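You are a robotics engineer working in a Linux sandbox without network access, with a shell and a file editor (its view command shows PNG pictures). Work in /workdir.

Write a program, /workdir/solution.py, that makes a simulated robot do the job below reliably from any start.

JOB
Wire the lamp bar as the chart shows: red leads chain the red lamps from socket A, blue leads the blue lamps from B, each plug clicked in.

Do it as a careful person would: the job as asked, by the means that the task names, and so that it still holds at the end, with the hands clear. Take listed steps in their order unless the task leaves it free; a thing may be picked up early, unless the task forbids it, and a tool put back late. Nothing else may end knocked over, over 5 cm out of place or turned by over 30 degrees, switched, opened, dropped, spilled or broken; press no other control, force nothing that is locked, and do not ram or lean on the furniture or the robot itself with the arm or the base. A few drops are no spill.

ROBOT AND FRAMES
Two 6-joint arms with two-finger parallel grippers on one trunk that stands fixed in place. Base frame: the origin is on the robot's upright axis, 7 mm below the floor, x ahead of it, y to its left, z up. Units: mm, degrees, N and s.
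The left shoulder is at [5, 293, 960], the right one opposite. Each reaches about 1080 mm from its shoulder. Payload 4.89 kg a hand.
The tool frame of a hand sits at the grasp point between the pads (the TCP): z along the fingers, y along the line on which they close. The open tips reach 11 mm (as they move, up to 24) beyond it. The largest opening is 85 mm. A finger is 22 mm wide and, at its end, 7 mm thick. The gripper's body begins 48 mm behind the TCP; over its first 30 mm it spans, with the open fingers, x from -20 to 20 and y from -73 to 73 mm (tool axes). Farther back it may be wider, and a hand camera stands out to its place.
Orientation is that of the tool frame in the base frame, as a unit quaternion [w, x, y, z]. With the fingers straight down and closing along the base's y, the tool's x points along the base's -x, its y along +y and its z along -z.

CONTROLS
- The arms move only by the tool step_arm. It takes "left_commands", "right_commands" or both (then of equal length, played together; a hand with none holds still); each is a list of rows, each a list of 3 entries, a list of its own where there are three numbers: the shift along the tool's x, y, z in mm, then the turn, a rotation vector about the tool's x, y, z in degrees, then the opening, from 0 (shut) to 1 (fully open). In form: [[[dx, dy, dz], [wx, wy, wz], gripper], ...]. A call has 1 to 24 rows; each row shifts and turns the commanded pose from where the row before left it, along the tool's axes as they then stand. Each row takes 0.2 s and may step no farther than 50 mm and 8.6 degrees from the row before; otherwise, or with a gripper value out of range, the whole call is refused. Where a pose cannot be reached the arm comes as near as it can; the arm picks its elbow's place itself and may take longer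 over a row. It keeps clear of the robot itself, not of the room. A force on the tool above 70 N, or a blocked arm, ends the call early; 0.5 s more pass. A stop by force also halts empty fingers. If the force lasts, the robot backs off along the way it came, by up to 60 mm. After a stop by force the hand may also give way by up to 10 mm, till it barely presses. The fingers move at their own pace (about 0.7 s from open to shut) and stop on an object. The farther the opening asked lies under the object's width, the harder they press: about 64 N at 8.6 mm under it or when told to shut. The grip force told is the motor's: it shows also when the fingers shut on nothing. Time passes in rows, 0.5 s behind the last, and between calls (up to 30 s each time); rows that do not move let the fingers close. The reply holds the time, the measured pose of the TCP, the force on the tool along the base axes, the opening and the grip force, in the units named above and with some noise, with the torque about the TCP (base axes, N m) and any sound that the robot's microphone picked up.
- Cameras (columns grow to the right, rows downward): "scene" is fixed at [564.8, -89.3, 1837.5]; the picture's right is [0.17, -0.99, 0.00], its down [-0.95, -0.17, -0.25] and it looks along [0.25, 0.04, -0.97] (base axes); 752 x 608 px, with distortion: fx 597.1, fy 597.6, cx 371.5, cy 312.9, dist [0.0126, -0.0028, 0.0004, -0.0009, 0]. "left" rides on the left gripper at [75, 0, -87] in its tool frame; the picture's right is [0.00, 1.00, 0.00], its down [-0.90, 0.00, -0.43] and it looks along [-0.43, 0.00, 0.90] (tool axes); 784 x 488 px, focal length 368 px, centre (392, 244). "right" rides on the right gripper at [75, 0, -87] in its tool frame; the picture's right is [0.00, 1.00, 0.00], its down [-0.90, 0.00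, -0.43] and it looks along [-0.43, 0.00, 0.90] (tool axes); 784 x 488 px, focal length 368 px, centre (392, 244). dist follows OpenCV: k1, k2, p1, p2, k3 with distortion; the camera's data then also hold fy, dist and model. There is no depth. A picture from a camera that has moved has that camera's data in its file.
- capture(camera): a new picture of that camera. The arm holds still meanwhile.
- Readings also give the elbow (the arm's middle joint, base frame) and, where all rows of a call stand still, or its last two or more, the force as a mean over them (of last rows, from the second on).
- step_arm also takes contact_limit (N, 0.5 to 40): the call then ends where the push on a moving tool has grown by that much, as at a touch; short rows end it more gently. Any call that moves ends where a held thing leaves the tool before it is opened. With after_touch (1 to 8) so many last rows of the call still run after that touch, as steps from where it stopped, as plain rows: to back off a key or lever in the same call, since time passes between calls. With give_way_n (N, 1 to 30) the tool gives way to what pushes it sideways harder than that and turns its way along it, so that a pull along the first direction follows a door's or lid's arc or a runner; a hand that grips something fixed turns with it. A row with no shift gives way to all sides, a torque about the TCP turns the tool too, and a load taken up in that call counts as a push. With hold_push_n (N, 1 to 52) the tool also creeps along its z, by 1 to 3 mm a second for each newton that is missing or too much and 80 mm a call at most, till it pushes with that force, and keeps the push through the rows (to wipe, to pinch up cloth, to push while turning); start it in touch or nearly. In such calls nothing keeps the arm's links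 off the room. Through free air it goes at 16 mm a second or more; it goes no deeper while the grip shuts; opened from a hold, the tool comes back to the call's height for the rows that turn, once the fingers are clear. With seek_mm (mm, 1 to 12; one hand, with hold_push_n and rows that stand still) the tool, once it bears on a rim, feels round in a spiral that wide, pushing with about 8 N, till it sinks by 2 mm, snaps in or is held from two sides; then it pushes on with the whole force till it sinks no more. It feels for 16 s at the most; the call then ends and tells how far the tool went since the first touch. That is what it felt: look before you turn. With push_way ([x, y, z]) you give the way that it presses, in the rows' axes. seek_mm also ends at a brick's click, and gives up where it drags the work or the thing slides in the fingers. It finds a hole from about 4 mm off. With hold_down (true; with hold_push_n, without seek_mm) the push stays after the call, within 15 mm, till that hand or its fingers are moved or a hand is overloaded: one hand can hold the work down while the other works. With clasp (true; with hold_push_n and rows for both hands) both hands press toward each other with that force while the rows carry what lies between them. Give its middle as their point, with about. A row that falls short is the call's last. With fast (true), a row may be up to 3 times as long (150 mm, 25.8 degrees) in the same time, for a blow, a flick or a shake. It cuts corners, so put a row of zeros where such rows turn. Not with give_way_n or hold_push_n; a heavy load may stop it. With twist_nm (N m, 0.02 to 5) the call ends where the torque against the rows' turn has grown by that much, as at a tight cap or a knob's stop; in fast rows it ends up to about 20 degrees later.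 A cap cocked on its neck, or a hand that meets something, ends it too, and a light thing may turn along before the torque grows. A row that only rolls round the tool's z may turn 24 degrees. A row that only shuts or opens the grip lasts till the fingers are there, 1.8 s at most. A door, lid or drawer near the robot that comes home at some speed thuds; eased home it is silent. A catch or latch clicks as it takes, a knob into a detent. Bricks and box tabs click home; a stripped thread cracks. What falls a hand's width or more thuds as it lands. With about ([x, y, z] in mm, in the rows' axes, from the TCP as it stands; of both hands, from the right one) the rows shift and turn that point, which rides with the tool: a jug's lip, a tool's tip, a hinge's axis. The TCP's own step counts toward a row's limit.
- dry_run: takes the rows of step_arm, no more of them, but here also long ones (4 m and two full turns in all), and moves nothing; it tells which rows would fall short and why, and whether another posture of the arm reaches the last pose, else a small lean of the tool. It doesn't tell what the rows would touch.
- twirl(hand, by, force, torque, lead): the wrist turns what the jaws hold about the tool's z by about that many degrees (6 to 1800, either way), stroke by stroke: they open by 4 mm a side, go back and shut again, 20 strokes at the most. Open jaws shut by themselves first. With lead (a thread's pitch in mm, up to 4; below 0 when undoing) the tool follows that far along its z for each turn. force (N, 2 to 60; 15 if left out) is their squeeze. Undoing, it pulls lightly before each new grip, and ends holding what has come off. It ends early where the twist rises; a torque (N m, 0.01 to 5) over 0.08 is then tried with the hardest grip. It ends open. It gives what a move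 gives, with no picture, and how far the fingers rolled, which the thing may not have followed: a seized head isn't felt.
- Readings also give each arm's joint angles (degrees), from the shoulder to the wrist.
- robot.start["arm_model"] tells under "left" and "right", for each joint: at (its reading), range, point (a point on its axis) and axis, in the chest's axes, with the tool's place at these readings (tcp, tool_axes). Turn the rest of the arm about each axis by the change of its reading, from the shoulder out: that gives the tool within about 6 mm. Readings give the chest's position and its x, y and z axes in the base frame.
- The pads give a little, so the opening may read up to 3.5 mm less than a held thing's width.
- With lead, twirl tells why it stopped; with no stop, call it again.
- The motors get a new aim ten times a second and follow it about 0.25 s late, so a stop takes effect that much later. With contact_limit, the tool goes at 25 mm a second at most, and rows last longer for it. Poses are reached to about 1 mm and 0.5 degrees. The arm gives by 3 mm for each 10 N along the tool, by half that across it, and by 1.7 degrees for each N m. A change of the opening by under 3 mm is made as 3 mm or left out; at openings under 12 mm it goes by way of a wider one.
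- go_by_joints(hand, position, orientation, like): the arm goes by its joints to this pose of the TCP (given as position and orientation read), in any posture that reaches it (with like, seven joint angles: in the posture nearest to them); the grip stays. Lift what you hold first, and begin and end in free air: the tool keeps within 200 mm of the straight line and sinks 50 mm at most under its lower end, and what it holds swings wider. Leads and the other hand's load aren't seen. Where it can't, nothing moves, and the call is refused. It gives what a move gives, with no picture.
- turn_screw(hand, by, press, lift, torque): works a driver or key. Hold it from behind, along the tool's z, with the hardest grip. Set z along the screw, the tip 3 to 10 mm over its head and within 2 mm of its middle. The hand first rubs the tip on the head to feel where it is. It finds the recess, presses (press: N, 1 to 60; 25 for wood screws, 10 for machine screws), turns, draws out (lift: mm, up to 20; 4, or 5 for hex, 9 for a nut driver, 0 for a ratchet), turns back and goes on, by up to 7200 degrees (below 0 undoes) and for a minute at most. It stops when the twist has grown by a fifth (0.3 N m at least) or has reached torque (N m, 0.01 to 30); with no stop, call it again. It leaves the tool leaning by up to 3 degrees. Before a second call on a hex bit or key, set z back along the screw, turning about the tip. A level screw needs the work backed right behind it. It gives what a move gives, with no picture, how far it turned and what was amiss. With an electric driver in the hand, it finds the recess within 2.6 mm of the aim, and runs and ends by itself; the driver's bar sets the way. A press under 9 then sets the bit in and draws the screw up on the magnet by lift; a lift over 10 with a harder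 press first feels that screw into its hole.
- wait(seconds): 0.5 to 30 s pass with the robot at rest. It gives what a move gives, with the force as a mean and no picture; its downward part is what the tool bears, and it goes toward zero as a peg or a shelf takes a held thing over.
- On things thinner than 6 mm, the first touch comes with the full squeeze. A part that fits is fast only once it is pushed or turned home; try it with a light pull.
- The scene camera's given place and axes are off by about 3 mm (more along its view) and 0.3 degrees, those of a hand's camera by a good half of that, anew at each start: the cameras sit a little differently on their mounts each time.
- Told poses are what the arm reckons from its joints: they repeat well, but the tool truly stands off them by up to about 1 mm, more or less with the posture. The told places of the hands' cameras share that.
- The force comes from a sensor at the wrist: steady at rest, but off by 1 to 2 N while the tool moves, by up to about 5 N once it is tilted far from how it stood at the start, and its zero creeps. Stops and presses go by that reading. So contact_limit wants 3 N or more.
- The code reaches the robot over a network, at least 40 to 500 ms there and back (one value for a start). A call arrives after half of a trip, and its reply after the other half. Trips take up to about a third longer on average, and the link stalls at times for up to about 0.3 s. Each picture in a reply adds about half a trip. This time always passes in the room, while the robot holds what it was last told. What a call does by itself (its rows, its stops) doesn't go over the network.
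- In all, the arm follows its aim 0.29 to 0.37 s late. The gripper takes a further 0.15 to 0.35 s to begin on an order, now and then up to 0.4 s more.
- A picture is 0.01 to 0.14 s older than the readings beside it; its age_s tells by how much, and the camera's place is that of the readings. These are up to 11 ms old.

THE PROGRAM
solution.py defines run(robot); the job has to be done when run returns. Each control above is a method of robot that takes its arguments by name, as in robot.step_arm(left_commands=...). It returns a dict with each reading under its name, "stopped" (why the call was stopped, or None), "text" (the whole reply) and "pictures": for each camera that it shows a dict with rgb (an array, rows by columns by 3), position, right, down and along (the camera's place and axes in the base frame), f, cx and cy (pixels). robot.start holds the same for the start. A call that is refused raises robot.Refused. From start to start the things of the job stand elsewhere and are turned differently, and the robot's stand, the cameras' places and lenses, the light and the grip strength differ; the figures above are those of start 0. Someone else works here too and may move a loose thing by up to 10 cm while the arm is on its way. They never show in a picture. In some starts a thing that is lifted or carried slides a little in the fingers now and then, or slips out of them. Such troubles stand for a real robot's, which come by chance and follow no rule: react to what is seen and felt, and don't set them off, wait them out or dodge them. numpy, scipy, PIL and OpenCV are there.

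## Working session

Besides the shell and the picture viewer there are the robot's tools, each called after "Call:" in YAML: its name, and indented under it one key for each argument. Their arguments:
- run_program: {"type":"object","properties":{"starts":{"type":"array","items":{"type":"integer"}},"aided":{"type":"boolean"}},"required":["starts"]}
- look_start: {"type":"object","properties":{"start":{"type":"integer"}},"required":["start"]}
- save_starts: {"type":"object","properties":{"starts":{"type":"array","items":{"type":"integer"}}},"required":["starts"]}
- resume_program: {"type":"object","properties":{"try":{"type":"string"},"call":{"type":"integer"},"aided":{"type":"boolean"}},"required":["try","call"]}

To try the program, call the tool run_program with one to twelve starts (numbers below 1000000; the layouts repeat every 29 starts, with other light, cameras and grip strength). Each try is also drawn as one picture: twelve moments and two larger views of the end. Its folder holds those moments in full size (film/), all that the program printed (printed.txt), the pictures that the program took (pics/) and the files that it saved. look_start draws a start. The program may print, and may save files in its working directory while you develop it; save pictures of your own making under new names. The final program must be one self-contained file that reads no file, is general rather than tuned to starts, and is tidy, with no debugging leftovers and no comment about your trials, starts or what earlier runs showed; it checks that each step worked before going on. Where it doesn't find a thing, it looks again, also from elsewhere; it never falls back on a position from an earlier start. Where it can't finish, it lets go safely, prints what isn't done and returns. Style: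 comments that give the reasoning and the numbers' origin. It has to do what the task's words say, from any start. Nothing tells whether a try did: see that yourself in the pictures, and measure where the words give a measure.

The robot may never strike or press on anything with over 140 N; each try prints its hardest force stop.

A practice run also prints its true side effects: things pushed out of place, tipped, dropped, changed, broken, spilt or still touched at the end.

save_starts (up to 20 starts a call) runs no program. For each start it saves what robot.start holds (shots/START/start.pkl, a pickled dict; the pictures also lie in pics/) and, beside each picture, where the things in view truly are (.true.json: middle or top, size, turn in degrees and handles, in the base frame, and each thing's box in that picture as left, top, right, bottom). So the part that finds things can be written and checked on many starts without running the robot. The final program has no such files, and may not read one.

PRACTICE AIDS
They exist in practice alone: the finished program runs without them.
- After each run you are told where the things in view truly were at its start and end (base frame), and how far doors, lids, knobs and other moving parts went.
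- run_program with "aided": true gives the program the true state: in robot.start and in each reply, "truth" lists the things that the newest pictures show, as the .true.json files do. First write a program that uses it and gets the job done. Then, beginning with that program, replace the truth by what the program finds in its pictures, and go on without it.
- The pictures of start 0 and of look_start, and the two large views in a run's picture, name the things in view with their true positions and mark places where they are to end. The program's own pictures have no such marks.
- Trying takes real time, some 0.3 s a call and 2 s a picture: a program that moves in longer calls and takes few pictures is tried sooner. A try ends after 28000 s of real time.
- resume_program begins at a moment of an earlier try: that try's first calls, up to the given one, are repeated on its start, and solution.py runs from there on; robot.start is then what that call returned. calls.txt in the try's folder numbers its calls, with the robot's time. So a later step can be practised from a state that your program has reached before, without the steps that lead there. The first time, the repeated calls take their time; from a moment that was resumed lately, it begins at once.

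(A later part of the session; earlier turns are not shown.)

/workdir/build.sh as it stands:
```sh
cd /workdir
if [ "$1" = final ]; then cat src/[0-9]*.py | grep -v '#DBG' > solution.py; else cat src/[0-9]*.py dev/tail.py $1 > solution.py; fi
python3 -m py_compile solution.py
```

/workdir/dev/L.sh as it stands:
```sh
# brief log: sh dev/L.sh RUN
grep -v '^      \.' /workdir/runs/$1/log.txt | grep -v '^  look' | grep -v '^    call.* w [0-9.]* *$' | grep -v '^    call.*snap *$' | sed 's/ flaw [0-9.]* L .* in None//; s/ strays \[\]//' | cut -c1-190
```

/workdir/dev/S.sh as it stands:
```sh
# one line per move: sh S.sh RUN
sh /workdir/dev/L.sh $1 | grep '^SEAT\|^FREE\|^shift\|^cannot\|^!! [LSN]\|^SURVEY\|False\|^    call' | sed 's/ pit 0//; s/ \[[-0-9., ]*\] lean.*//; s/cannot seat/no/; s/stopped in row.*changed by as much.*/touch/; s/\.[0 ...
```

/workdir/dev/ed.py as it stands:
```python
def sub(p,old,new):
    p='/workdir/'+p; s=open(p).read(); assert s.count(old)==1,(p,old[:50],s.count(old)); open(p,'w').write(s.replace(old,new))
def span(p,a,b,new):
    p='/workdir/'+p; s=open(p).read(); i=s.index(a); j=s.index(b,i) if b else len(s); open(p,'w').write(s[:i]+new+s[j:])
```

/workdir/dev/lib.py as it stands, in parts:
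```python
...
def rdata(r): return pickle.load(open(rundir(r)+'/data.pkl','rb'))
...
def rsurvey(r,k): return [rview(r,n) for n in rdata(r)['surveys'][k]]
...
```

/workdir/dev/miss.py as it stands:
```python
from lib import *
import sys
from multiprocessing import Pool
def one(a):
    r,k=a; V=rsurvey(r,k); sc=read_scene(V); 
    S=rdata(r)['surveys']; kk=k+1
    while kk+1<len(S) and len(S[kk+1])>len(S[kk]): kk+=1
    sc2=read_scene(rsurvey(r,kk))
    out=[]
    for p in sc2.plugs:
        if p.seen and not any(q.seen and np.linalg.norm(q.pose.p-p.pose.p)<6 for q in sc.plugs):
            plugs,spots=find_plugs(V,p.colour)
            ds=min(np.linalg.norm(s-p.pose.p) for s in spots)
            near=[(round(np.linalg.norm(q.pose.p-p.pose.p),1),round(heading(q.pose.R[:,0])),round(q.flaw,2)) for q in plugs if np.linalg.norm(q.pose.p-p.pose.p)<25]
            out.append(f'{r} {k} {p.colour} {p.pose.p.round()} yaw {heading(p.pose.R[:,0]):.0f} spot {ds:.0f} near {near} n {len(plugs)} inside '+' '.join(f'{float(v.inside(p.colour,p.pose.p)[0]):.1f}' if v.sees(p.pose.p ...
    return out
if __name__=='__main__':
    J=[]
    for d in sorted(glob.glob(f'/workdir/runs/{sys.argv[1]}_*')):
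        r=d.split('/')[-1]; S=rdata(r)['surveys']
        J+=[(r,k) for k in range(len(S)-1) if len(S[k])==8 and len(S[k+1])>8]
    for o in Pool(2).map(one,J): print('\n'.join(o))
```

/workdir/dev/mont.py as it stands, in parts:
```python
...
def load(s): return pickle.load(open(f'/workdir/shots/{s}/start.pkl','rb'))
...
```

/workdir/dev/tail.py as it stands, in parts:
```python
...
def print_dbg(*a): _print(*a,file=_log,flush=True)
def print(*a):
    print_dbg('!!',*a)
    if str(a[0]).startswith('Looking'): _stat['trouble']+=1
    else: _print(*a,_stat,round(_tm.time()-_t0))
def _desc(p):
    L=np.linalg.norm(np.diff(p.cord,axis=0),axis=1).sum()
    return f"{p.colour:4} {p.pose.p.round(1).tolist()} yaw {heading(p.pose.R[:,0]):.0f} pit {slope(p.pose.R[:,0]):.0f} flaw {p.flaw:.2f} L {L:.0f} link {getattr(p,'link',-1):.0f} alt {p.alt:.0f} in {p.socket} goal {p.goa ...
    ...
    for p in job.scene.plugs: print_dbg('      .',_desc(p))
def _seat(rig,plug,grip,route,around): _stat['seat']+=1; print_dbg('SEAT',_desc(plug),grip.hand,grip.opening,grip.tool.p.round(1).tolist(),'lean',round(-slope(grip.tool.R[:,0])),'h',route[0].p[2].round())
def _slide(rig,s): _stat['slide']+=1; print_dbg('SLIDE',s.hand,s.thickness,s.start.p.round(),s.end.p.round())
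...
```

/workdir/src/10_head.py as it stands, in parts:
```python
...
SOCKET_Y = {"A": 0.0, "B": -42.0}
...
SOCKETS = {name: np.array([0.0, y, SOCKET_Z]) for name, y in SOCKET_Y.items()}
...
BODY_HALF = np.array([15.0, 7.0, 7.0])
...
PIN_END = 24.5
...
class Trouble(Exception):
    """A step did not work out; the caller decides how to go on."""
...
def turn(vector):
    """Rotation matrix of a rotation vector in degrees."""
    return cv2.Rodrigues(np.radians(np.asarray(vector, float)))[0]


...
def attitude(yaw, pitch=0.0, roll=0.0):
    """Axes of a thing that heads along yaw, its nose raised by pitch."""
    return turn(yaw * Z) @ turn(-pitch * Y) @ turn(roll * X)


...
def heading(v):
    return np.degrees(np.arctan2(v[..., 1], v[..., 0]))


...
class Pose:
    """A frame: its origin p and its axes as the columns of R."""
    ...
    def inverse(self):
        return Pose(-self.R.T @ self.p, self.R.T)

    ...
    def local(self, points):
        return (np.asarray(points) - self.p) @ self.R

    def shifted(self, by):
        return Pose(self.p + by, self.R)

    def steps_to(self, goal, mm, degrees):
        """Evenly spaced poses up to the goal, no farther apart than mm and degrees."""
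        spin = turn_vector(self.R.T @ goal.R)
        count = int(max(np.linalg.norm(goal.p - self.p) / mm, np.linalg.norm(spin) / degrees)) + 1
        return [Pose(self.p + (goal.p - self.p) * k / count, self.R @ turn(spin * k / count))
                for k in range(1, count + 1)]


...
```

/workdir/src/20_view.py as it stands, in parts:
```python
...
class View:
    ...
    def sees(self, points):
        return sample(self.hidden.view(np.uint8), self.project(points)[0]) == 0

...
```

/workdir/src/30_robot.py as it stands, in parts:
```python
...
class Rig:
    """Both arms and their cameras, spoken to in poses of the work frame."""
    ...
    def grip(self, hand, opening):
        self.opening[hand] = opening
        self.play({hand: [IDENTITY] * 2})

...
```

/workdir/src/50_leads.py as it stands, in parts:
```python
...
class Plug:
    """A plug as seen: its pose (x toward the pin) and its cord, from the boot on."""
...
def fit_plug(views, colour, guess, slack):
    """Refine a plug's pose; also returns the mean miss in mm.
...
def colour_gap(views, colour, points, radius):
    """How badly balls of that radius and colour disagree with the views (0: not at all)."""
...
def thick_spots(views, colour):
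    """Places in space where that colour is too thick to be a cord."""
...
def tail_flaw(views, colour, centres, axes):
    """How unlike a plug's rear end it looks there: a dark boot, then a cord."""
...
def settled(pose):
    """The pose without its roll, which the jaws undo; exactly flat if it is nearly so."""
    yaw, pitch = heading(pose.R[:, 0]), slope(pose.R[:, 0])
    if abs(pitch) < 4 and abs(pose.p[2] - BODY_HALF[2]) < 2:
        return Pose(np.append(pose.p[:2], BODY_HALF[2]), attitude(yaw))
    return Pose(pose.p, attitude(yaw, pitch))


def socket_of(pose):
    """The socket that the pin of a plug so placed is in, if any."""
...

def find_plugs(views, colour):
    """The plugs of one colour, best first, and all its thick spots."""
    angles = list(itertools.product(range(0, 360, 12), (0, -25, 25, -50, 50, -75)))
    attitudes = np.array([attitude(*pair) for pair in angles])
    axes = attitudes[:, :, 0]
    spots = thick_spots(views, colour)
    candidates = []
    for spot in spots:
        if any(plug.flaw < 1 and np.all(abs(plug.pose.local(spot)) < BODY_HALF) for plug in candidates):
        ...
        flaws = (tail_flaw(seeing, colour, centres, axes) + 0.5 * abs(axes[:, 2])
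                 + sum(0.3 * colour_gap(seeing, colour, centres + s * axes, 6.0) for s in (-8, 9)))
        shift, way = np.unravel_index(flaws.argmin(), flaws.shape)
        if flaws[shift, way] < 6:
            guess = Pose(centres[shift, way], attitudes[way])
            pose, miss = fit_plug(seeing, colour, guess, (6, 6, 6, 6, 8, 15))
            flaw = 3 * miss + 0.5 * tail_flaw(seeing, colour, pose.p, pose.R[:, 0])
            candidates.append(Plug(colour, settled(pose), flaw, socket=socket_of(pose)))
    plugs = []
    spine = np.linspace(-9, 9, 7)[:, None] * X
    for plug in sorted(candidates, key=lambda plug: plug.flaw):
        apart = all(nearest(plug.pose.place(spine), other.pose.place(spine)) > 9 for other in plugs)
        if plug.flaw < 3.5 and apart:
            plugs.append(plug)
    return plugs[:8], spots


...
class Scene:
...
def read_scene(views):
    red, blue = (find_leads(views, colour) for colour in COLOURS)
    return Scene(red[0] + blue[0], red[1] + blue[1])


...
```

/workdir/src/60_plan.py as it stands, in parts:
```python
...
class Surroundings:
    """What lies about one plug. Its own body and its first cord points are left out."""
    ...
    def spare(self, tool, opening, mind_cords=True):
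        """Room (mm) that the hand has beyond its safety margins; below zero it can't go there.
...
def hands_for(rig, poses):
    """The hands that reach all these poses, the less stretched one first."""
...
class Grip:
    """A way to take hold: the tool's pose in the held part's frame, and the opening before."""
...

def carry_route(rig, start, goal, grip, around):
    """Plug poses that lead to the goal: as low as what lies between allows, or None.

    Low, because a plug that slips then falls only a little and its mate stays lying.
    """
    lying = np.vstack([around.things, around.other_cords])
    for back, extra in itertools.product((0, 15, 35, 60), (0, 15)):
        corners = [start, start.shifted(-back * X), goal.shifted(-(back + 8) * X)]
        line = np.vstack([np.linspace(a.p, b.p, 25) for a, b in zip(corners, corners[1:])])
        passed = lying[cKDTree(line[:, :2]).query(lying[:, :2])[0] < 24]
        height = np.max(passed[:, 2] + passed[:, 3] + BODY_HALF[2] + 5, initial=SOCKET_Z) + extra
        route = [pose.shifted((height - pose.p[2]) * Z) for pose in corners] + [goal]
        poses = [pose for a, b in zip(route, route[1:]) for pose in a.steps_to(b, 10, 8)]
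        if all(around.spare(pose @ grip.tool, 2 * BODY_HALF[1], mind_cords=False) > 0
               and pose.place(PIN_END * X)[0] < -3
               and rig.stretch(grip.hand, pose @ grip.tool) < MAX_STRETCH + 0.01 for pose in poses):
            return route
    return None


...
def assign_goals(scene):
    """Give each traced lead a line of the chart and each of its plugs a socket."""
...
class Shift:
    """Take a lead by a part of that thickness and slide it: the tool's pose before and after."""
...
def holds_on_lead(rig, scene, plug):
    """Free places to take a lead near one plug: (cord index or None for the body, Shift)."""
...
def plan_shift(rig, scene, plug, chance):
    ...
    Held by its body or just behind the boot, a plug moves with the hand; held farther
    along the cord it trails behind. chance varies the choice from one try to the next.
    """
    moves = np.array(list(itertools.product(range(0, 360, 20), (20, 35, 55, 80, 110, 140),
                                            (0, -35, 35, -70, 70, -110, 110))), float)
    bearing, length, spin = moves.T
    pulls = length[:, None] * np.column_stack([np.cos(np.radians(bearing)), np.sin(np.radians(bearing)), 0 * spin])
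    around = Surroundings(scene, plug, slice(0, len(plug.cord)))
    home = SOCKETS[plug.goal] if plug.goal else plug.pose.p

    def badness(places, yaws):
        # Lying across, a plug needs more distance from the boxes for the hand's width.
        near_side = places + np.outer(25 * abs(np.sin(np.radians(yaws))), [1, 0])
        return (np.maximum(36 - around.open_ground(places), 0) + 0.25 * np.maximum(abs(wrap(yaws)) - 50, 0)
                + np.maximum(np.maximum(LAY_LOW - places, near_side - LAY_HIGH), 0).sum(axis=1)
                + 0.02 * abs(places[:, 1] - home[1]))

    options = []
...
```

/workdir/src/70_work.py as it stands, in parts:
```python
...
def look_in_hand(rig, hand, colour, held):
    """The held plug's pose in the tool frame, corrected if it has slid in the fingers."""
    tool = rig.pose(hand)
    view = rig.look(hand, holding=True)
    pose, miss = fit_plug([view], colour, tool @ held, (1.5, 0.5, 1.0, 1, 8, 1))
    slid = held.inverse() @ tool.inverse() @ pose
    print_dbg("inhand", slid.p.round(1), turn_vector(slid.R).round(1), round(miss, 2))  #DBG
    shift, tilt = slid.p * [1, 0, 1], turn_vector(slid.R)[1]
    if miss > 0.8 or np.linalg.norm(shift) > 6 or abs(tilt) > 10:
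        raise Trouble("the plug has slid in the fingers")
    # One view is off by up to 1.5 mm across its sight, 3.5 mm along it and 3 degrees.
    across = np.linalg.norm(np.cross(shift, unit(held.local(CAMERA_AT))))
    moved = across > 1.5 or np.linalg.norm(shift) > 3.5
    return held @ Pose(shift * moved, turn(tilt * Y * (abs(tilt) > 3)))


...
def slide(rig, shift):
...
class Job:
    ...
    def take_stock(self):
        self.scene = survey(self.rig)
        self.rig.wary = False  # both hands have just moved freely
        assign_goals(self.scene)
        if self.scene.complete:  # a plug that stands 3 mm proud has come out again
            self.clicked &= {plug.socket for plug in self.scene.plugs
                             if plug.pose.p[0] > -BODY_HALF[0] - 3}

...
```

View /workdir/v/a.png

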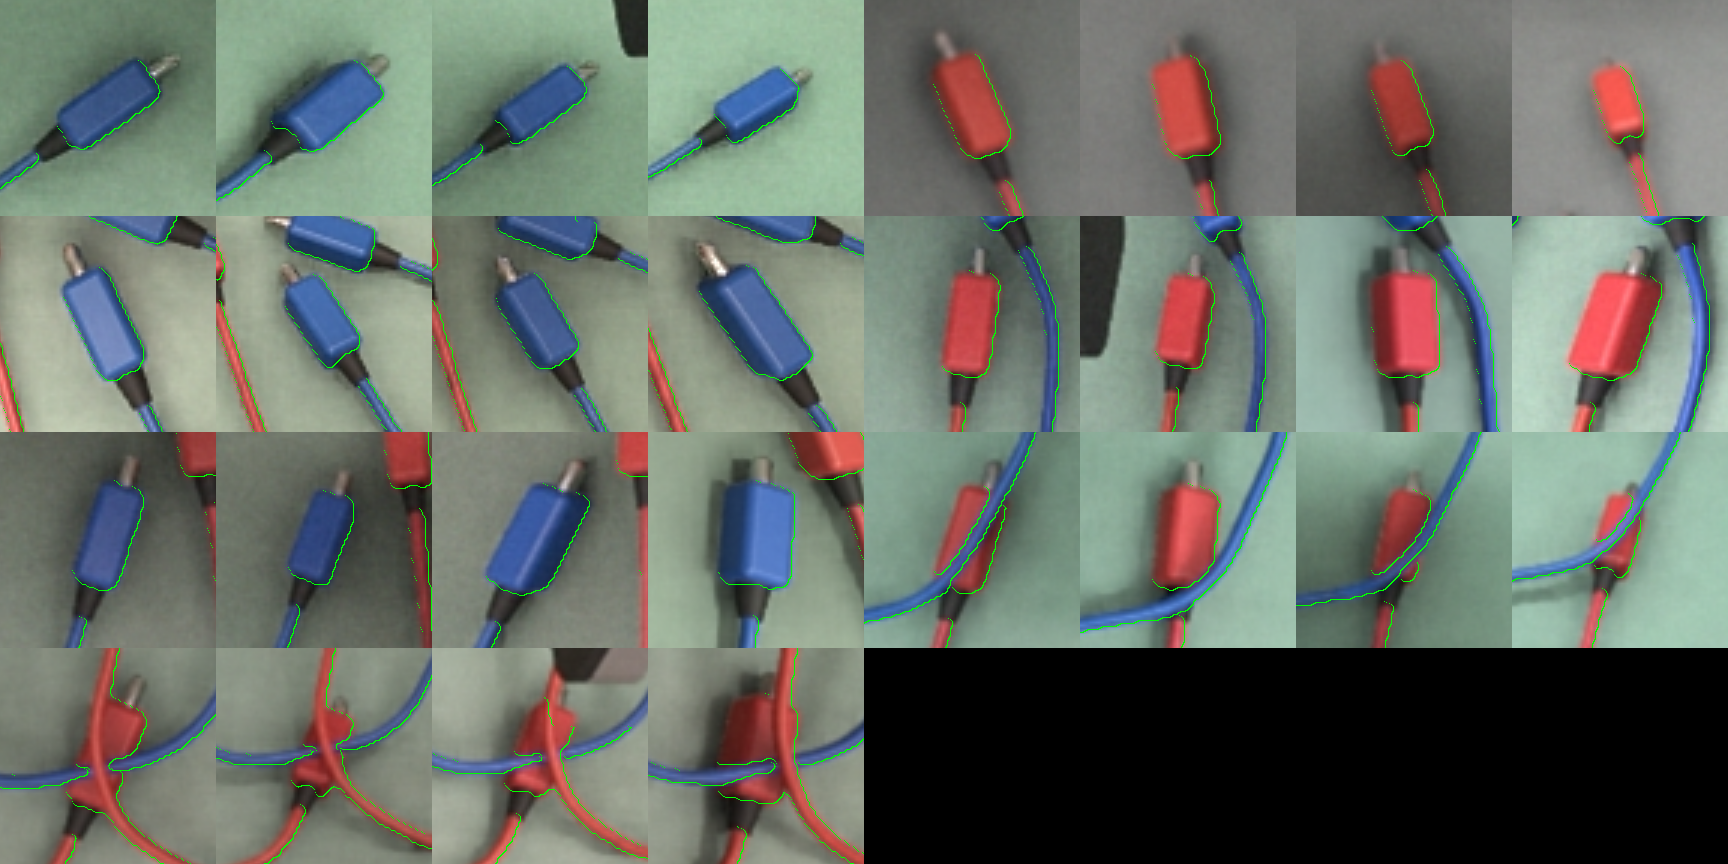

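```bash
cd /workdir/dev; cp -r ../src /tmp/src_012; cat > b.py <<'E'
from ed import *
span('src/50_leads.py','def find_plugs(','    plugs = []\n    spine','''def plug_near(views, colour, spot):
    """The plug that best explains a thick spot: a coarse search all round it, then a fit."""
    angles = itertools.product(range(0, 360, 12), (0, -25, 25, -50, 50, -75))
    attitudes = np.array([attitude(*pair) for pair in angles])
    axes = attitudes[:, :, 0]
    offsets = list(itertools.product(range(-9, 10, 3), (-2.5, 0, 2.5), [0]))
    centres = spot + np.einsum("aij,oj->oai", attitudes, offsets)
    flaws = (tail_flaw(views, colour, centres, axes) + 0.5 * abs(axes[:, 2])
             + sum(0.3 * colour_gap(views, colour, centres + s * axes, 6.0) for s in (-8, 9)))
    offset, way = np.unravel_index(flaws.argmin(), flaws.shape)
    if flaws[offset, way] > 6:
        return None
    pose, miss = fit_plug(views, colour, Pose(centres[offset, way], attitudes[way]), (6, 6, 6, 6, 8, 15))
    flaw = 3 * miss + 0.5 * tail_flaw(views, colour, pose.p, pose.R[:, 0])
    return Plug(colour, settled(pose), flaw, socket=socket_of(pose))


def find_plugs(views, colour):
    """The plugs of one colour, best first, and all its thick spots."""
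    spots = thick_spots(views, colour)
    candidates = []
    for spot in spots:
        if any(plug.flaw < 1 and np.all(abs(plug.pose.local(spot)) < BODY_HALF) for plug in candidates):
            continue
        seeing = sorted((view for view in views if view.sees(spot)),
                        key=lambda view: np.linalg.norm(view.camera.p - spot))[:5]
        plug = plug_near(seeing, colour, spot) if len(seeing) >= 2 else None
        # Even a fit with the ends mixed up finds the body's middle, a better place to start from.
        again = plug_near(seeing, colour, plug.pose.p) if plug and plug.flaw > 1 else None
        candidates += filter(None, (plug, again))
''')
E
python3 b.py; time python3 miss.py 012
```

```text
012_start7 8 red [-105. -559.    7.] yaw -14 spot 9 near [] n 5 inside - -0.6 - -0.7 - 4.3 - 8.5

real	1m5.971s
user	1m58.839s
sys	0m0.756s
```

```bash
cd /workdir/dev; cat > regr.py <<'E'
from lib import *
import sys
from multiprocessing import Pool
def one(a):
    r,k=a; t=time.process_time(); sc=read_scene(rsurvey(r,k))
    return r,k,sc.complete,time.process_time()-t,[(p.colour,p.pose.p,p.pose.R,p.flaw,p.cord,sc.plugs.index(p.mate) if p.mate else None,p.socket,p.seen,p.traced) for p in sc.plugs],sc.strays
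if __name__=='__main__':
    J=[]
    for d in sorted(glob.glob(f'/workdir/runs/{sys.argv[1]}_*')):
        r=d.split('/')[-1]; S=rdata(r)['surveys']
        J+=[(r,k) for k in range(len(S)) if len(S[k])==8]
    R=Pool(2).map(one,J,4)
    pickle.dump({(r,k):(P,s) for r,k,c,t,P,s in R},open(f'/workdir/dev/scenes_{sys.argv[1]}.pkl','wb'))
    print(len(R),[(r,k) for r,k,c,*_ in R if not c],np.mean([x[3] for x in R]))
E
cat >> lib.py <<'E'
def cscenes(tag):
    out={}
    for key,(P,s) in pickle.load(open(f'/workdir/dev/scenes_{tag}.pkl','rb')).items():
        plugs=[Plug(c,Pose(p,R),f,cord,None,so,None,seen,tr) for c,p,R,f,cord,m,so,seen,tr in P]
        for q,t in zip(plugs,P): q.mate=plugs[t[5]] if t[5] is not None else None
        out[key]=Scene(plugs,s); assign_goals(out[key])
    return out
E
nohup python3 regr.py 012 > /tmp/regr.txt 2>&1 &
sh S.sh 012_start7; echo; sh S.sh 012_start16; echo;  sh S.sh 012_start13
```

```text
S0 SEAT red  [-80, -14, 7] yaw -31 goal 1 IN left 24
S1 SEAT red  [-63, 12, 7] yaw 36 pit -4 goal A left 24
S2 SEAT red  [-37, -235, 7] yaw 12 goal 1 OUT left 24
S3 SEAT blue [-53, -369, 7] yaw 5 goal 2 OUT left 24
S4 SEAT red  [-49, -274, 7] yaw -34 goal 3 IN left 22
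S5 SEAT blue [-70, -366, 7] yaw -38 goal 4 IN right 24
S6 SEAT blue [-72, -514, 7] yaw -15 goal 6 IN right 22
S7 SEAT blue [-77, -491, 7] yaw 27 goal 4 OUT right 24
S8 S9(14v 12p 6l) SEAT red  [-116, -439, 7] yaw 8 goal 3 OUT left 19
S10 SEAT red  [-93, -488, 7] yaw -56 goal 5 IN right 24
S11 SEAT blue [-171, -153, 7] yaw -52 goal 2 IN left 24
S12 no B grip; shift 9.5 [-134. -128.    2.] [240.  80.   0.] FREE blue [-70, -78, 7] yaw 36 goal B True
    call 334 558.3 left [-134, -128, 24] F [0, 0, 1] w 12.9  touch
S13 no B grip; shift 7.0 [-138. -144.    4.] [240.  35.   0.] FREE blue [-101, -108, 7] yaw 44 goal B True
    call 357 597.4 left [-138, -144, 24] F [0, -0, 1] w 13.3  touch
S14 SEAT blue [-107, -115, 7] yaw 48 goal B left 24
S15 

S0 SEAT red  [-78, -267, 7] yaw 9 goal 3 IN left 24
S1 SEAT red  [-71, -196, 7] yaw 26 goal 1 OUT left 24
S2 SEAT blue [-55, -342, 7] yaw 7 goal 2 OUT left 24
S3 SEAT blue [-73, -369, 7] yaw -50 goal 4 IN right 24
S4 SEAT red  [-85, -414, 7] yaw -22 goal 3 OUT right 24
S5 SEAT red  [-117, -478, 7] yaw -54 goal 5 IN right 24
S6 SEAT blue [-82, -123, 7] yaw 46 goal 2 IN left 24
S7 SEAT blue [-112, -91, 7] yaw 51 goal B left 22
S8 SEAT blue [-68, -532, 7] yaw 12 goal 4 OUT right 24
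S9 SEAT blue [-89, -580, 7] yaw -53 goal 6 IN right 24
S10 SEAT red  [-113, -20, 7] yaw 23 goal A left 24
S11 no 1 IN grip; shift 12.6 [-126.  -45.    1.] [100. 110.  35.] FREE red  [-39, -77, 7] yaw -40 goal 1 IN True
    call 335 656.7 left [-126, -45, 24] F [-0, 0, 1] w 13.2  touch
S12 no 1 IN grip; shift 12.4 [-131.    7.    4.] [240.  80.  35.] FREE red  [-61, 31, 7] yaw -2 pit -4 goal 1 IN True
    call 358 705.4 left [-131, 7, 24] F [-0, 0, 1] w 12.7  touch
S13 no 1 IN grip; shift 6.8 [-136.  -54.    4.] [260.  20.   0.] FREE red  [-104, 11, 7] yaw 43 goal 1 IN True
    call 381 753.9 left [-136, -53, 24] F [0, 0, 1] w 13.2  touch
S14 no 1 IN grip; shift 7.1 [-153.  -51.    7.] [280.  20.   0.] FREE red  [-114, 5, 7] yaw 54 pit -5 goal 1 IN True
    call 404 799.7 left [-154, -53, 25] F [0, 0, 1] w 13.2  touch
S15 no 1 IN grip; shift 14.4 [-143.  -81.    3.] [40. 20.  0.] FREE red  [-122, 0, 7] yaw 69 goal 1 IN True
    call 427 844.3 left [-144, -76, 25] F [-0, -0, 1] w 12.5  touch
S16 SEAT red  [-138, 12, 7] yaw 76 goal 1 IN left 19
S17 

S0 SEAT red  [-33, -16, 7] yaw 35 goal 1 IN left 24
S1 SEAT red  [-58, 34, 7] yaw 30 pit -4 goal A left 24
S2 no B grip; SEAT blue [-69, -295, 7] yaw -25 goal 2 OUT left 24
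S3 no B grip; SEAT blue [-98, -347, 7] yaw -21 goal 4 IN right 24
S4 SEAT red  [-154, -306, 7] yaw -47 goal 3 IN left 24
S5 S6(14v 12p 6l) no B grip; SEAT red  [-102, -432, 7] yaw 19 goal 3 OUT right 24
S7 SEAT red  [-68, -488, 7] yaw -34 goal 5 IN right 24
S8 no B grip; SEAT blue [-195, -558, 7] yaw -61 goal 6 IN right 24
S9 SEAT blue [-92, -430, 9] yaw 49 pit -8 goal 4 OUT right 24
S10 no B grip; SEAT red  [-64, -203, 7] yaw 22 goal 1 OUT left 24
S11 no B grip; SEAT blue [-123, -149, 7] yaw -13 goal 2 IN left 24
S12 no B grip; shift 9.2 [ -93. -134.    3.] [180.  80.   0.] FREE blue [-36, -130, 7] yaw 2 goal B True
    call 345 619.5 left [-93, -133, 24] F [-0, 0, 1] w 12.8  touch
S13 SEAT blue [-113, -108, 7] yaw 32 goal B left 24
    call 381 690.1 left [-62, -43, 152] F [-0, -1, -4] w 59.2  touch
    call 384 698.4 left [-58, -41, 137] F [-0, 1, 0] w 84.8  touch
S14 
```

```bash
cd /workdir/dev; cat > b.py <<'E'
from ed import *
span('src/60_plan.py','def carry_route(','    lying = np.vstack([around.things','''def out_from_under(start, grip, around):
    """The plug drawn back till no cord is over its pin, which would scoop it up on rising."""
    for back in range(0, 41, 8):
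        pose = start.shifted(attitude(heading(start.R[:, 0])) @ [-back, 0, 0.1 * back])
        x, y, z = pose.local(around.cords[:, :3]).T
        if around.spare(pose @ grip.tool, 2 * BODY_HALF[1], mind_cords=False) < 0:
            break
        if not np.any((x > 0) & (x < PIN_END + 5) & (abs(y) < 8) & (z > 0)):
            return pose
    return start


def carry_route(rig, start, goal, grip, around):
    """Plug poses that lead to the goal: as low as what lies between allows, or None.

    Low, because a plug that slips then falls only a little and its mate stays lying.
    """
    start = out_from_under(start, grip, around)
''')
sub('src/60_plan.py',"for pose in poses):\n            return route\n","for pose in poses):\n            return [start] + route\n")
sub('src/60_plan.py',"""    home = SOCKETS[plug.goal] if plug.goal else plug.pose.p
""","""    home = SOCKET_Y[plug.goal] if plug.goal else plug.pose.p[1]
    # Past its seated mate a plug would put a twist in the cord, so it keeps to its own side.
    anchor = SOCKET_Y[plug.mate.socket] if plug.goal and plug.mate.socket else home
""")
sub('src/60_plan.py',"""                + 0.02 * abs(places[:, 1] - home[1]))""","""                + 0.02 * abs(places[:, 1] - home)
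                + 0.25 * np.maximum(np.sign(home - anchor) * (anchor - places[:, 1]), 0))""")
sub('src/70_work.py',"3.5 mm along it and 3 degrees","4.5 mm along it and 3 degrees")
sub('src/70_work.py',"np.linalg.norm(shift) > 3.5","np.linalg.norm(shift) > 4.5")
sub('dev/tail.py',"'h',route[0].p[2].round())","'h',route[1].p[2].round(),'back',np.linalg.norm(route[0].p-plug.pose.p).round())")
E
python3 b.py; sleep 420; cat /tmp/regr.txt
```

```text
174 [('012_start7', 8)] 4.88077042213793
```

```bash
cd /workdir; ls shots | head -40 | tr '\n' ' '; ls shots/0 shots/0/pics 2>/dev/null; python3 - <<'E'
import json,glob
f=sorted(glob.glob('/workdir/shots/*/pics/*scene*.true.json')+glob.glob('/workdir/shots/*/*scene*.true.json'))
from collections import Counter
c=Counter()
for g in f:
    d=json.load(open(g))
    L=d if isinstance(d,list) else d.get('things',d)
    for t in L: c[t.get('name')]+=1
print(len(f),c)
print(json.dumps(json.load(open(f[0])))[:2500])
E
ls runs/012_start7; cat runs/012_start7/printed.txt
```

```text
0 1 10 11 12 13 14 15 16 17 18 19 2 20 21 22 23 24 25 26 27 28 29 3 30 31 32 33 34 35 36 37 38 39 4 5 6 7 8 9 shots/0:
pics
start.pkl

shots/0/pics:
000_left.json
000_left.png
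000_left.true.json
000_right.json
000_right.png
000_right.true.json
000_scene.json
000_scene.png
000_scene.true.json
40 Counter({'red barrel plug': 240, 'blue barrel plug': 160, 'red plug lead': 120, 'blue plug lead': 120})
{"time_s": 0.0, "things": [{"name": "red plug lead", "centre": [680.0, 164.0, 751.0], "corners": [[665.0, 206.0, 750.0], [632.0, 174.0, 749.0], [708.0, 110.0, 755.0], [753.0, 141.0, 755.0]], "top_z": 755.0, "box": [220, 345, 278, 408]}, {"name": "red barrel plug", "centre": [770.0, 127.0, 754.0], "size": [14.0, 14.0, 50.0], "yaw": -129.0, "tilt": 88, "foot_top_z": [747.0, 762.0], "box": [265, 328, 287, 346]}, {"name": "red barrel plug", "centre": [729.0, 102.0, 754.0], "size": [14.0, 14.0, 50.0], "yaw": -111.0, "tilt": 88, "foot_top_z": [747.0, 762.0], "box": [276, 349, 293, 373]}, {"name": "red plug lead", "centre": [727.0, -59.0, 752.0], "corners": [[787.0, -20.0, 754.0], [684.0, -40.0, 750.0], [688.0, -86.0, 753.0], [794.0, -80.0, 754.0]], "top_z": 755.0, "box": [350, 343, 391, 406]}, {"name": "red barrel plug", "centre": [809.0, -17.0, 754.0], "size": [14.0, 14.0, 50.0], "yaw": -82.0, "tilt": 90, "foot_top_z": [747.0, 761.0], "box": [352, 316, 360, 343]}, {"name": "red barrel plug", "centre": [816.0, -75.0, 754.0], "size": [14.0, 14.0, 50.0], "yaw": -76.0, "tilt": 89, "foot_top_z": [747.0, 761.0], "box": [383, 319, 391, 344]}, {"name": "red plug lead", "centre": [742.0, -308.0, 750.0], "corners": [[773.0, -245.0, 754.0], [693.0, -310.0, 749.0], [721.0, -348.0, 749.0], [816.0, -302.0, 754.0]], "top_z": 754.0, "box": [474, 352, 529, 421]}, {"name": "red barrel plug", "centre": [794.0, -237.0, 754.0], "size": [14.0, 14.0, 50.0], "yaw": -69.0, "tilt": 90, "foot_top_z": [747.0, 761.0], "box": [466, 344, 478, 371]}, {"name": "red barrel plug", "centre":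 [829.0, -284.0, 754.0], "size": [14.0, 14.0, 50.0], "yaw": -37.0, "tilt": 90, "foot_top_z": [747.0, 761.0], "box": [490, 333, 510, 353]}, {"name": "blue plug lead", "centre": [723.0, 127.0, 750.0], "corners": [[786.0, 169.0, 754.0], [683.0, 152.0, 749.0], [692.0, 91.0, 749.0], [787.0, 93.0, 754.0]], "top_z": 754.0, "box": [248, 326, 296, 388]}, {"name": "blue barrel plug", "centre": [808.0, 170.0, 754.0], "size": [14.0, 14.0, 50.0], "yaw": -88.0, "tilt": 90, "foot_top_z": [747.0, 761.0], "box": [252, 301, 263, 326]}, {"name": "blue barrel plug", "centre": [809.0, 89.0, 754.0], "size": [14.0, 14.0, 50.0], "yaw": -100.0, "tilt": 90, "foot_top_z": [747.0, 761.0], "box": [294, 308, 307, 333]}, {"name": "blue plug lead", "centre": [727.0, -119.0, 750.0], "corners": [[693.0, -84.0, 749.0], [681.0, -129.0, 749.0], [780.0, -156.0, 754.0], [796.0, -122.0, 754.0]], "top_z": 754.0, "box": [380, 346, 427, 410]}, {"name":
calls.txt
data.pkl
film
film.png
log.txt
pics
printed.txt
solution.py
All six leads are wired and clicked in. {'seat': 12, 'slide': 2, 'trouble': 0, 'extra': 1} 785
```

View /workdir/start0/pics/000_scene.png

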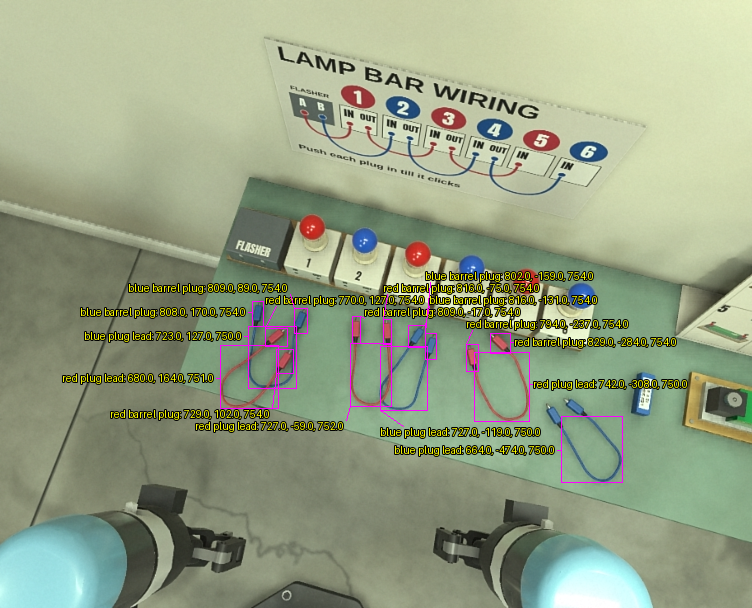

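```bash
cd /workdir; cat > dev/t_fault.py <<'E'

# ---- fault injection (development only)
_rng=None; _drop=[False]; _left=dict(drop=3,slid=5)
_pick=pick_up
def pick_up(rig,plug,grip):
    u=_rng.random(); _drop[0]=False
    if u<0.35 and _left['slid']:
        _left['slid']-=1
        tilt=_rng.uniform(-9,9); d=np.array([_rng.uniform(-4,3),0,_rng.uniform(0,2.5)+0.2*abs(tilt)])
        print_dbg('!! FAULT slid',d.round(1),round(tilt,1))
        _pick(rig,plug,Grip(grip.hand,Pose(d,turn(tilt*Y))@grip.tool,grip.opening))
        held=grip.tool.inverse(); return Pose(held.p*[1,0,1],held.R)
    if u>0.75 and _left['drop']: _drop[0]=True
    return _pick(rig,plug,grip)
_travel=Rig.travel
def _ftravel(rig,routes,**o):
    if _drop[0] and o.get('stride')==15 and o.get('rest')==1:
        _drop[0]=False; _left['drop']-=1; (h,r),=routes.items(); P=[rig.pose(h)]
        for g in r: P+=P[-1].steps_to(g,10,8)
        _travel(rig,{h:P[:int(len(P)*_rng.uniform(0.4,1))]},**o)
        print_dbg('!! FAULT drop',rig.pose(h).p.round()); rig.grip(h,22); rig.grip(h,0); raise Trouble('slipped (injected)')
    return _travel(rig,routes,**o)
Rig.travel=_ftravel
_wire=Job.wire
def _fwire(job):
    global _rng
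    rig=job.rig; _rng=np.random.default_rng(int(abs(rig.frame.p[1])))
    for _ in range(2):
        try:
            job.take_stock(); done=False
            for _ in range(30):
                p=job.scene.plugs[_rng.integers(len(job.scene.plugs))]; H=list(holds_on_lead(rig,job.scene,p))
                if not H: continue
                i,h=H[_rng.integers(len(H))]; ar=Surroundings(job.scene,p,slice(0,len(p.cord)))
                d=attitude(_rng.uniform(0,360))@X*_rng.uniform(60,100); sp=_rng.uniform(-50,50)
                e=Pose(h.start.p+d,attitude(sp)@h.start.R); c=p.cord+d
                if c[:,0].min()>-240 and c[:,1].max()<50 and c[:,1].min()>-690 and max(p.pose.p[0],p.mate.pose.p[0])+d[0]<-25 and h.hand in hands_for(rig,[e]) and all(ar.spare(q.shifted(7*Z),h.thickness)>0 for q in h.start.steps_to(e,10,10)):
                    print_dbg('!! FAULT moved',_desc(p),d.round(),round(sp)); slide(rig,Shift(h.hand,h.opening,h.thickness,h.start,e)); break
        except Trouble as t: print_dbg('!! scramble',t)
    _wire(job)
Job.wire=_fwire
E
sed -i "s/\^!! \[LSN\]/^!! [LSNF]/" dev/S.sh; sh build.sh dev/t_fault.py && echo ok
```

```text
ok
```

Call:
run_program:
  starts: [19,20,22,23,24,25]

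```text
start 19: the program ran to its end; ended at 877 s after 503 calls; force stops 0; side effects: none; picture: runs/013_start19/film.png
truly, at the start (base frame, mm): red plug lead middle [651.0, 239.0, 753.0]; red barrel plug middle [744.0, 243.0, 757.0], turned -107.0 degrees; red barrel plug middle [726.0, 200.0, 757.0], turned -94.0 degrees; red plug lead middle [695.0, 6.0, 753.0]; red barrel plug middle [779.0, -28.0, 757.0], turned -132.0 degrees; red barrel plug middle [751.0, -59.0, 757.0], turned -111.0 degrees; red plug lead middle [655.0, -308.0, 753.0]; red barrel plug middle [721.0, -241.0, 757.0], turned -59.0 degrees; red barrel plug middle [753.0, -334.0, 757.0], turned -90.0 degrees; blue plug lead middle [723.0, 82.0, 753.0]; blue barrel plug middle [812.0, 88.0, 757.0], turned -110.0 degrees; blue barrel plug middle [799.0, 23.0, 757.0], turned -110.0 degrees; blue plug lead middle [704.0, -85.0, 753.0]; blue barrel plug middle [801.0, -88.0, 757.0], turned -107.0 degrees; blue barrel plug middle [760.0, -160.0, 757.0], turned -138.0 degrees; blue plug lead middle [646.0, -344.0, 756.0]
truly, at the end (base frame, mm): red plug lead middle [764.0, 174.0, 772.0]; red barrel plug middle [854.0, 217.0, 785.0], turned -97.0 degrees; red barrel plug middle [841.0, 113.0, 785.0], turned -97.0 degrees; red plug lead middle [749.0, 8.0, 774.0]; red barrel plug middle [836.0, 71.0, 786.0], turned -97.0 degrees; red barrel plug middle [818.0, -76.0, 786.0], turned -97.0 degrees; red plug lead middle [726.0, -181.0, 772.0]; red barrel plug middle [813.0, -118.0, 786.0], turned -97.0 degrees; red barrel plug middle [795.0, -264.0, 786.0], turned -97.0 degrees; blue plug lead middle [761.0, 105.0, 776.0]; blue barrel plug middle [849.0, 175.0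, 786.0], turned -97.0 degrees; blue barrel plug middle [830.0, 18.0, 786.0], turned -97.0 degrees; blue plug lead middle [737.0, -87.0, 770.0]; blue barrel plug middle [824.0, -23.0, 786.0], turned -97.0 degrees; blue barrel plug middle [806.0, -170.0, 785.0], turned -98.0 degrees; blue plug lead middle [713.0, -276.0, 775.0]
All six leads are wired and clicked in. {'seat': 15, 'slide': 3, 'trouble': 3, 'extra': 0} 810

start 20: the program ran to its end; ended at 1048 s after 502 calls; force stops 0; side effects: none; picture: runs/013_start20/film.png
truly, at the start (base frame, mm): red plug lead middle [746.0, 201.0, 738.0]; red barrel plug middle [826.0, 265.0, 742.0], turned -76.0 degrees; red barrel plug middle [834.0, 140.0, 742.0], turned -104.0 degrees; red plug lead middle [724.0, 1.0, 738.0]; red barrel plug middle [817.0, 6.0, 742.0], turned -108.0 degrees; red barrel plug middle [797.0, -57.0, 742.0], turned -107.0 degrees; red plug lead middle [636.0, -137.0, 736.0]; red barrel plug middle [738.0, -123.0, 742.0], turned -99.0 degrees; red barrel plug middle [692.0, -214.0, 742.0], turned -120.0 degrees; blue plug lead middle [661.0, 32.0, 738.0]; blue barrel plug middle [716.0, 111.0, 742.0], turned -70.0 degrees; blue barrel plug middle [766.0, 8.0, 742.0], turned -86.0 degrees; blue plug lead middle [757.0, -149.0, 738.0]; blue barrel plug middle [848.0, -140.0, 742.0], turned -103.0 degrees; blue barrel plug middle [833.0, -205.0, 742.0], turned -103.0 degrees; blue plug lead middle [706.0, -326.0, 738.0]
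truly, at the end (base frame, mm): red plug lead middle [815.0, 179.0, 757.0]; red barrel plug middle [902.0, 225.0, 771.0], turned -94.0 degrees; red barrel plug middle [895.0, 121.0, 771.0], turned -94.0 degrees; red plug lead middle [808.0, 11.0, 757.0]; red barrel plug middle [892.0, 79.0, 771.0], turned -94.0 degrees; red barrel plug middle [881.0, -69.0, 771.0], turned -94.0 degrees; red plug lead middle [793.0, -179.0, 762.0]; red barrel plug middle [878.0, -111.0, 771.0], turned -94.0 degrees; red barrel plug middle [868.0, -258.0, 771.0], turned -95.0 degrees; blue plug lead middle [815.0, 108.0, 760.0]; blue barrel plug middle [899.0, 183.0, 770.0], turned -94.0 degrees; blue barrel plug middle [888.0, 26.0, 770.0], turned -95.0 degrees; blue plug lead middle [800.0, -83.0, 759.0]; blue barrel plug middle [885.0, -16.0, 770.0], turned -94.0 degrees; blue barrel plug middle [874.0, -163.0, 771.0], turned -94.0 degrees; blue plug lead middle [788.0, -275.0, 751.0]
All six leads are wired and clicked in. {'seat': 16, 'slide': 2, 'trouble': 4, 'extra': 0} 880

start 22: the program ran to its end; ended at 1116 s after 610 calls; force stops 0; side effects: none; picture: runs/013_start22/film.png
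truly, at the start (base frame, mm): red plug lead middle [741.0, 295.0, 736.0]; red barrel plug middle [846.0, 281.0, 740.0], turned -116.0 degrees; red barrel plug middle [786.0, 224.0, 740.0], turned -115.0 degrees; red plug lead middle [721.0, 59.0, 736.0]; red barrel plug middle [792.0, 29.0, 740.0], turned -105.0 degrees; red barrel plug middle [774.0, -4.0, 740.0], turned -88.0 degrees; red plug lead middle [725.0, -217.0, 736.0]; red barrel plug middle [818.0, -194.0, 740.0], turned -92.0 degrees; red barrel plug middle [797.0, -287.0, 740.0], turned -119.0 degrees; blue plug lead middle [679.0, 150.0, 736.0]; blue barrel plug middle [775.0, 138.0, 740.0], turned -114.0 degrees; blue barrel plug middle [746.0, 110.0, 740.0], turned -94.0 degrees; blue plug lead middle [690.0, -136.0, 736.0]; blue barrel plug middle [689.0, -50.0, 740.0], turned -31.0 degrees; blue barrel plug middle [769.0, -69.0, 740.0], turned -21.0 degrees; blue plug lead middle [628.0, -243.0, 735.0]
truly, at the end (base frame, mm): red plug lead middle [797.0, 219.0, 753.0]; red barrel plug middle [883.0, 276.0, 769.0], turned -91.0 degrees; red barrel plug middle [877.0, 171.0, 769.0], turned -92.0 degrees; red plug lead middle [798.0, 75.0, 759.0]; red barrel plug middle [875.0, 130.0, 769.0], turned -93.0 degrees; red barrel plug middle [866.0, -18.0, 769.0], turned -94.0 degrees; red plug lead middle [781.0, -129.0, 755.0]; red barrel plug middle [864.0, -60.0, 769.0], turned -92.0 degrees; red barrel plug middle [855.0, -207.0, 768.0], turned -94.0 degrees; blue plug lead middle [798.0, 161.0, 756.0]; blue barrel plug middle [881.0, 234.0, 769.0], turned -93.0 degrees; blue barrel plug middle [871.0, 77.0, 768.0], turned -94.0 degrees; blue plug lead middle [786.0, -33.0, 754.0]; blue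 barrel plug middle [869.0, 34.0, 769.0], turned -91.0 degrees; blue barrel plug middle [861.0, -113.0, 769.0], turned -94.0 degrees; blue plug lead middle [775.0, -223.0, 756.0]
All six leads are wired and clicked in. {'seat': 16, 'slide': 7, 'trouble': 5, 'extra': 0} 1030

start 23: the program ran to its end; ended at 1050 s after 553 calls; force stops 0; side effects: none; picture: runs/013_start23/film.png
truly, at the start (base frame, mm): red plug lead middle [707.0, 365.0, 740.0]; red barrel plug middle [774.0, 316.0, 747.0], turned -155.0 degrees; red barrel plug middle [722.0, 266.0, 747.0], turned -168.0 degrees; red plug lead middle [669.0, 18.0, 744.0]; red barrel plug middle [711.0, 97.0, 747.0], turned -57.0 degrees; red barrel plug middle [777.0, 17.0, 747.0], turned -77.0 degrees; red plug lead middle [686.0, -190.0, 743.0]; red barrel plug middle [781.0, -183.0, 747.0], turned -103.0 degrees; red barrel plug middle [761.0, -210.0, 747.0], turned -77.0 degrees; blue plug lead middle [701.0, 83.0, 743.0]; blue barrel plug middle [781.0, 131.0, 747.0], turned -80.0 degrees; blue barrel plug middle [792.0, 65.0, 747.0], turned -80.0 degrees; blue plug lead middle [683.0, -57.0, 743.0]; blue barrel plug middle [777.0, -35.0, 747.0], turned -85.0 degrees; blue barrel plug middle [761.0, -83.0, 747.0], turned -84.0 degrees; blue plug lead middle [698.0, -294.0, 743.0]
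truly, at the end (base frame, mm): red plug lead middle [715.0, 238.0, 760.0]; red barrel plug middle [792.0, 302.0, 776.0], turned -83.0 degrees; red barrel plug middle [804.0, 198.0, 775.0], turned -84.0 degrees; red plug lead middle [737.0, 75.0, 765.0]; red barrel plug middle [808.0, 156.0, 776.0], turned -83.0 degrees; red barrel plug middle [824.0, 9.0, 775.0], turned -84.0 degrees; red plug lead middle [760.0, -114.0, 767.0]; red barrel plug middle [829.0, -33.0, 776.0], turned -83.0 degrees; red barrel plug middle [846.0, -180.0, 776.0], turned -83.0 degrees; blue plug lead middle [728.0, 173.0, 764.0]; blue barrel plug middle [797.0, 260.0, 776.0], turned -84.0 degrees; blue barrel plug middle [814.0, 104.0, 776.0], turned -84.0 degrees; blue plug lead middle [748.0, -20.0, 761.0]; blue barrel plug middle [819.0, 61.0, 776.0], turned -83.0 degrees; blue barrel plug middle [835.0, -85.0, 776.0], turned -84.0 degrees; blue plug lead middle [769.0, -208.0, 764.0]
All six leads are wired and clicked in. {'seat': 15, 'slide': 5, 'trouble': 3, 'extra': 0} 935

start 24: the program ran to its end; ended at 798 s after 465 calls; force stops 0; side effects: none; picture: runs/013_start24/film.png
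truly, at the start (base frame, mm): red plug lead middle [769.0, 298.0, 745.0]; red barrel plug middle [864.0, 267.0, 749.0], turned -137.0 degrees; red barrel plug middle [801.0, 214.0, 749.0], turned -123.0 degrees; red plug lead middle [781.0, 67.0, 745.0]; red barrel plug middle [858.0, 114.0, 749.0], turned -76.0 degrees; red barrel plug middle [863.0, 83.0, 749.0], turned -56.0 degrees; red plug lead middle [702.0, -131.0, 745.0]; red barrel plug middle [811.0, -144.0, 749.0], turned -123.0 degrees; red barrel plug middle [733.0, -212.0, 749.0], turned -113.0 degrees; blue plug lead middle [720.0, 142.0, 745.0]; blue barrel plug middle [807.0, 189.0, 749.0], turned -75.0 degrees; blue barrel plug middle [794.0, 153.0, 749.0], turned -57.0 degrees; blue plug lead middle [734.0, -9.0, 745.0]; blue barrel plug middle [841.0, -30.0, 749.0], turned -115.0 degrees; blue barrel plug middle [767.0, -74.0, 749.0], turned -99.0 degrees; blue plug lead middle [711.0, -311.0, 745.0]
truly, at the end (base frame, mm): red plug lead middle [808.0, 238.0, 763.0]; red barrel plug middle [894.0, 286.0, 778.0], turned -93.0 degrees; red barrel plug middle [888.0, 181.0, 777.0], turned -93.0 degrees; red plug lead middle [803.0, 70.0, 765.0]; red barrel plug middle [886.0, 139.0, 778.0], turned -93.0 degrees; red barrel plug middle [877.0, -8.0, 778.0], turned -94.0 degrees; red plug lead middle [792.0, -120.0, 765.0]; red barrel plug middle [875.0, -51.0, 778.0], turned -93.0 degrees; red barrel plug middle [866.0, -198.0, 777.0], turned -93.0 degrees; blue plug lead middle [809.0, 168.0, 768.0]; blue barrel plug middle [891.0, 244.0, 778.0], turned -92.0 degrees; blue barrel plug middle [883.0, 86.0, 778.0], turned -94.0 degrees; blue plug lead middle [797.0, -23.0, 766.0]; blue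 barrel plug middle [880.0, 44.0, 778.0], turned -93.0 degrees; blue barrel plug middle [871.0, -103.0, 778.0], turned -94.0 degrees; blue plug lead middle [786.0, -217.0, 767.0]
All six leads are wired and clicked in. {'seat': 14, 'slide': 3, 'trouble': 2, 'extra': 0} 743

start 25: the program ran to its end; ended at 1311 s after 725 calls; force stops 0; side effects: none; picture: runs/013_start25/film.png
truly, at the start (base frame, mm): red plug lead middle [708.0, 302.0, 740.0]; red barrel plug middle [811.0, 333.0, 744.0], turned -80.0 degrees; red barrel plug middle [765.0, 227.0, 744.0], turned -113.0 degrees; red plug lead middle [669.0, 89.0, 740.0]; red barrel plug middle [743.0, 109.0, 744.0], turned -101.0 degrees; red barrel plug middle [767.0, 67.0, 744.0], turned -89.0 degrees; red plug lead middle [720.0, -203.0, 740.0]; red barrel plug middle [747.0, -113.0, 744.0], turned -42.0 degrees; red barrel plug middle [809.0, -165.0, 744.0], turned -42.0 degrees; blue plug lead middle [658.0, 200.0, 740.0]; blue barrel plug middle [749.0, 216.0, 744.0], turned -105.0 degrees; blue barrel plug middle [731.0, 130.0, 744.0], turned -116.0 degrees; blue plug lead middle [683.0, -63.0, 740.0]; blue barrel plug middle [768.0, -37.0, 744.0], turned -89.0 degrees; blue barrel plug middle [772.0, -86.0, 744.0], turned -89.0 degrees; blue plug lead middle [698.0, -378.0, 740.0]
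truly, at the end (base frame, mm): red plug lead middle [743.0, 259.0, 754.0]; red barrel plug middle [823.0, 314.0, 772.0], turned -88.0 degrees; red barrel plug middle [827.0, 209.0, 772.0], turned -88.0 degrees; red plug lead middle [753.0, 91.0, 760.0]; red barrel plug middle [829.0, 167.0, 772.0], turned -88.0 degrees; red barrel plug middle [835.0, 19.0, 772.0], turned -88.0 degrees; red plug lead middle [760.0, -99.0, 762.0]; red barrel plug middle [836.0, -23.0, 772.0], turned -88.0 degrees; red barrel plug middle [842.0, -171.0, 773.0], turned -88.0 degrees; blue plug lead middle [751.0, 190.0, 759.0]; blue barrel plug middle [825.0, 272.0, 773.0], turned -88.0 degrees; blue barrel plug middle [831.0, 114.0, 773.0], turned -88.0 degrees; blue plug lead middle [756.0, -5.0, 761.0]; blue barrel plug middle [833.0, 72.0, 773.0], turned -88.0 degrees; blue barrel plug middle [838.0, -76.0, 773.0], turned -88.0 degrees; blue plug lead middle [762.0, -195.0, 763.0]
All six leads are wired and clicked in. {'seat': 17, 'slide': 2, 'trouble': 5, 'extra': 28} 1267
```

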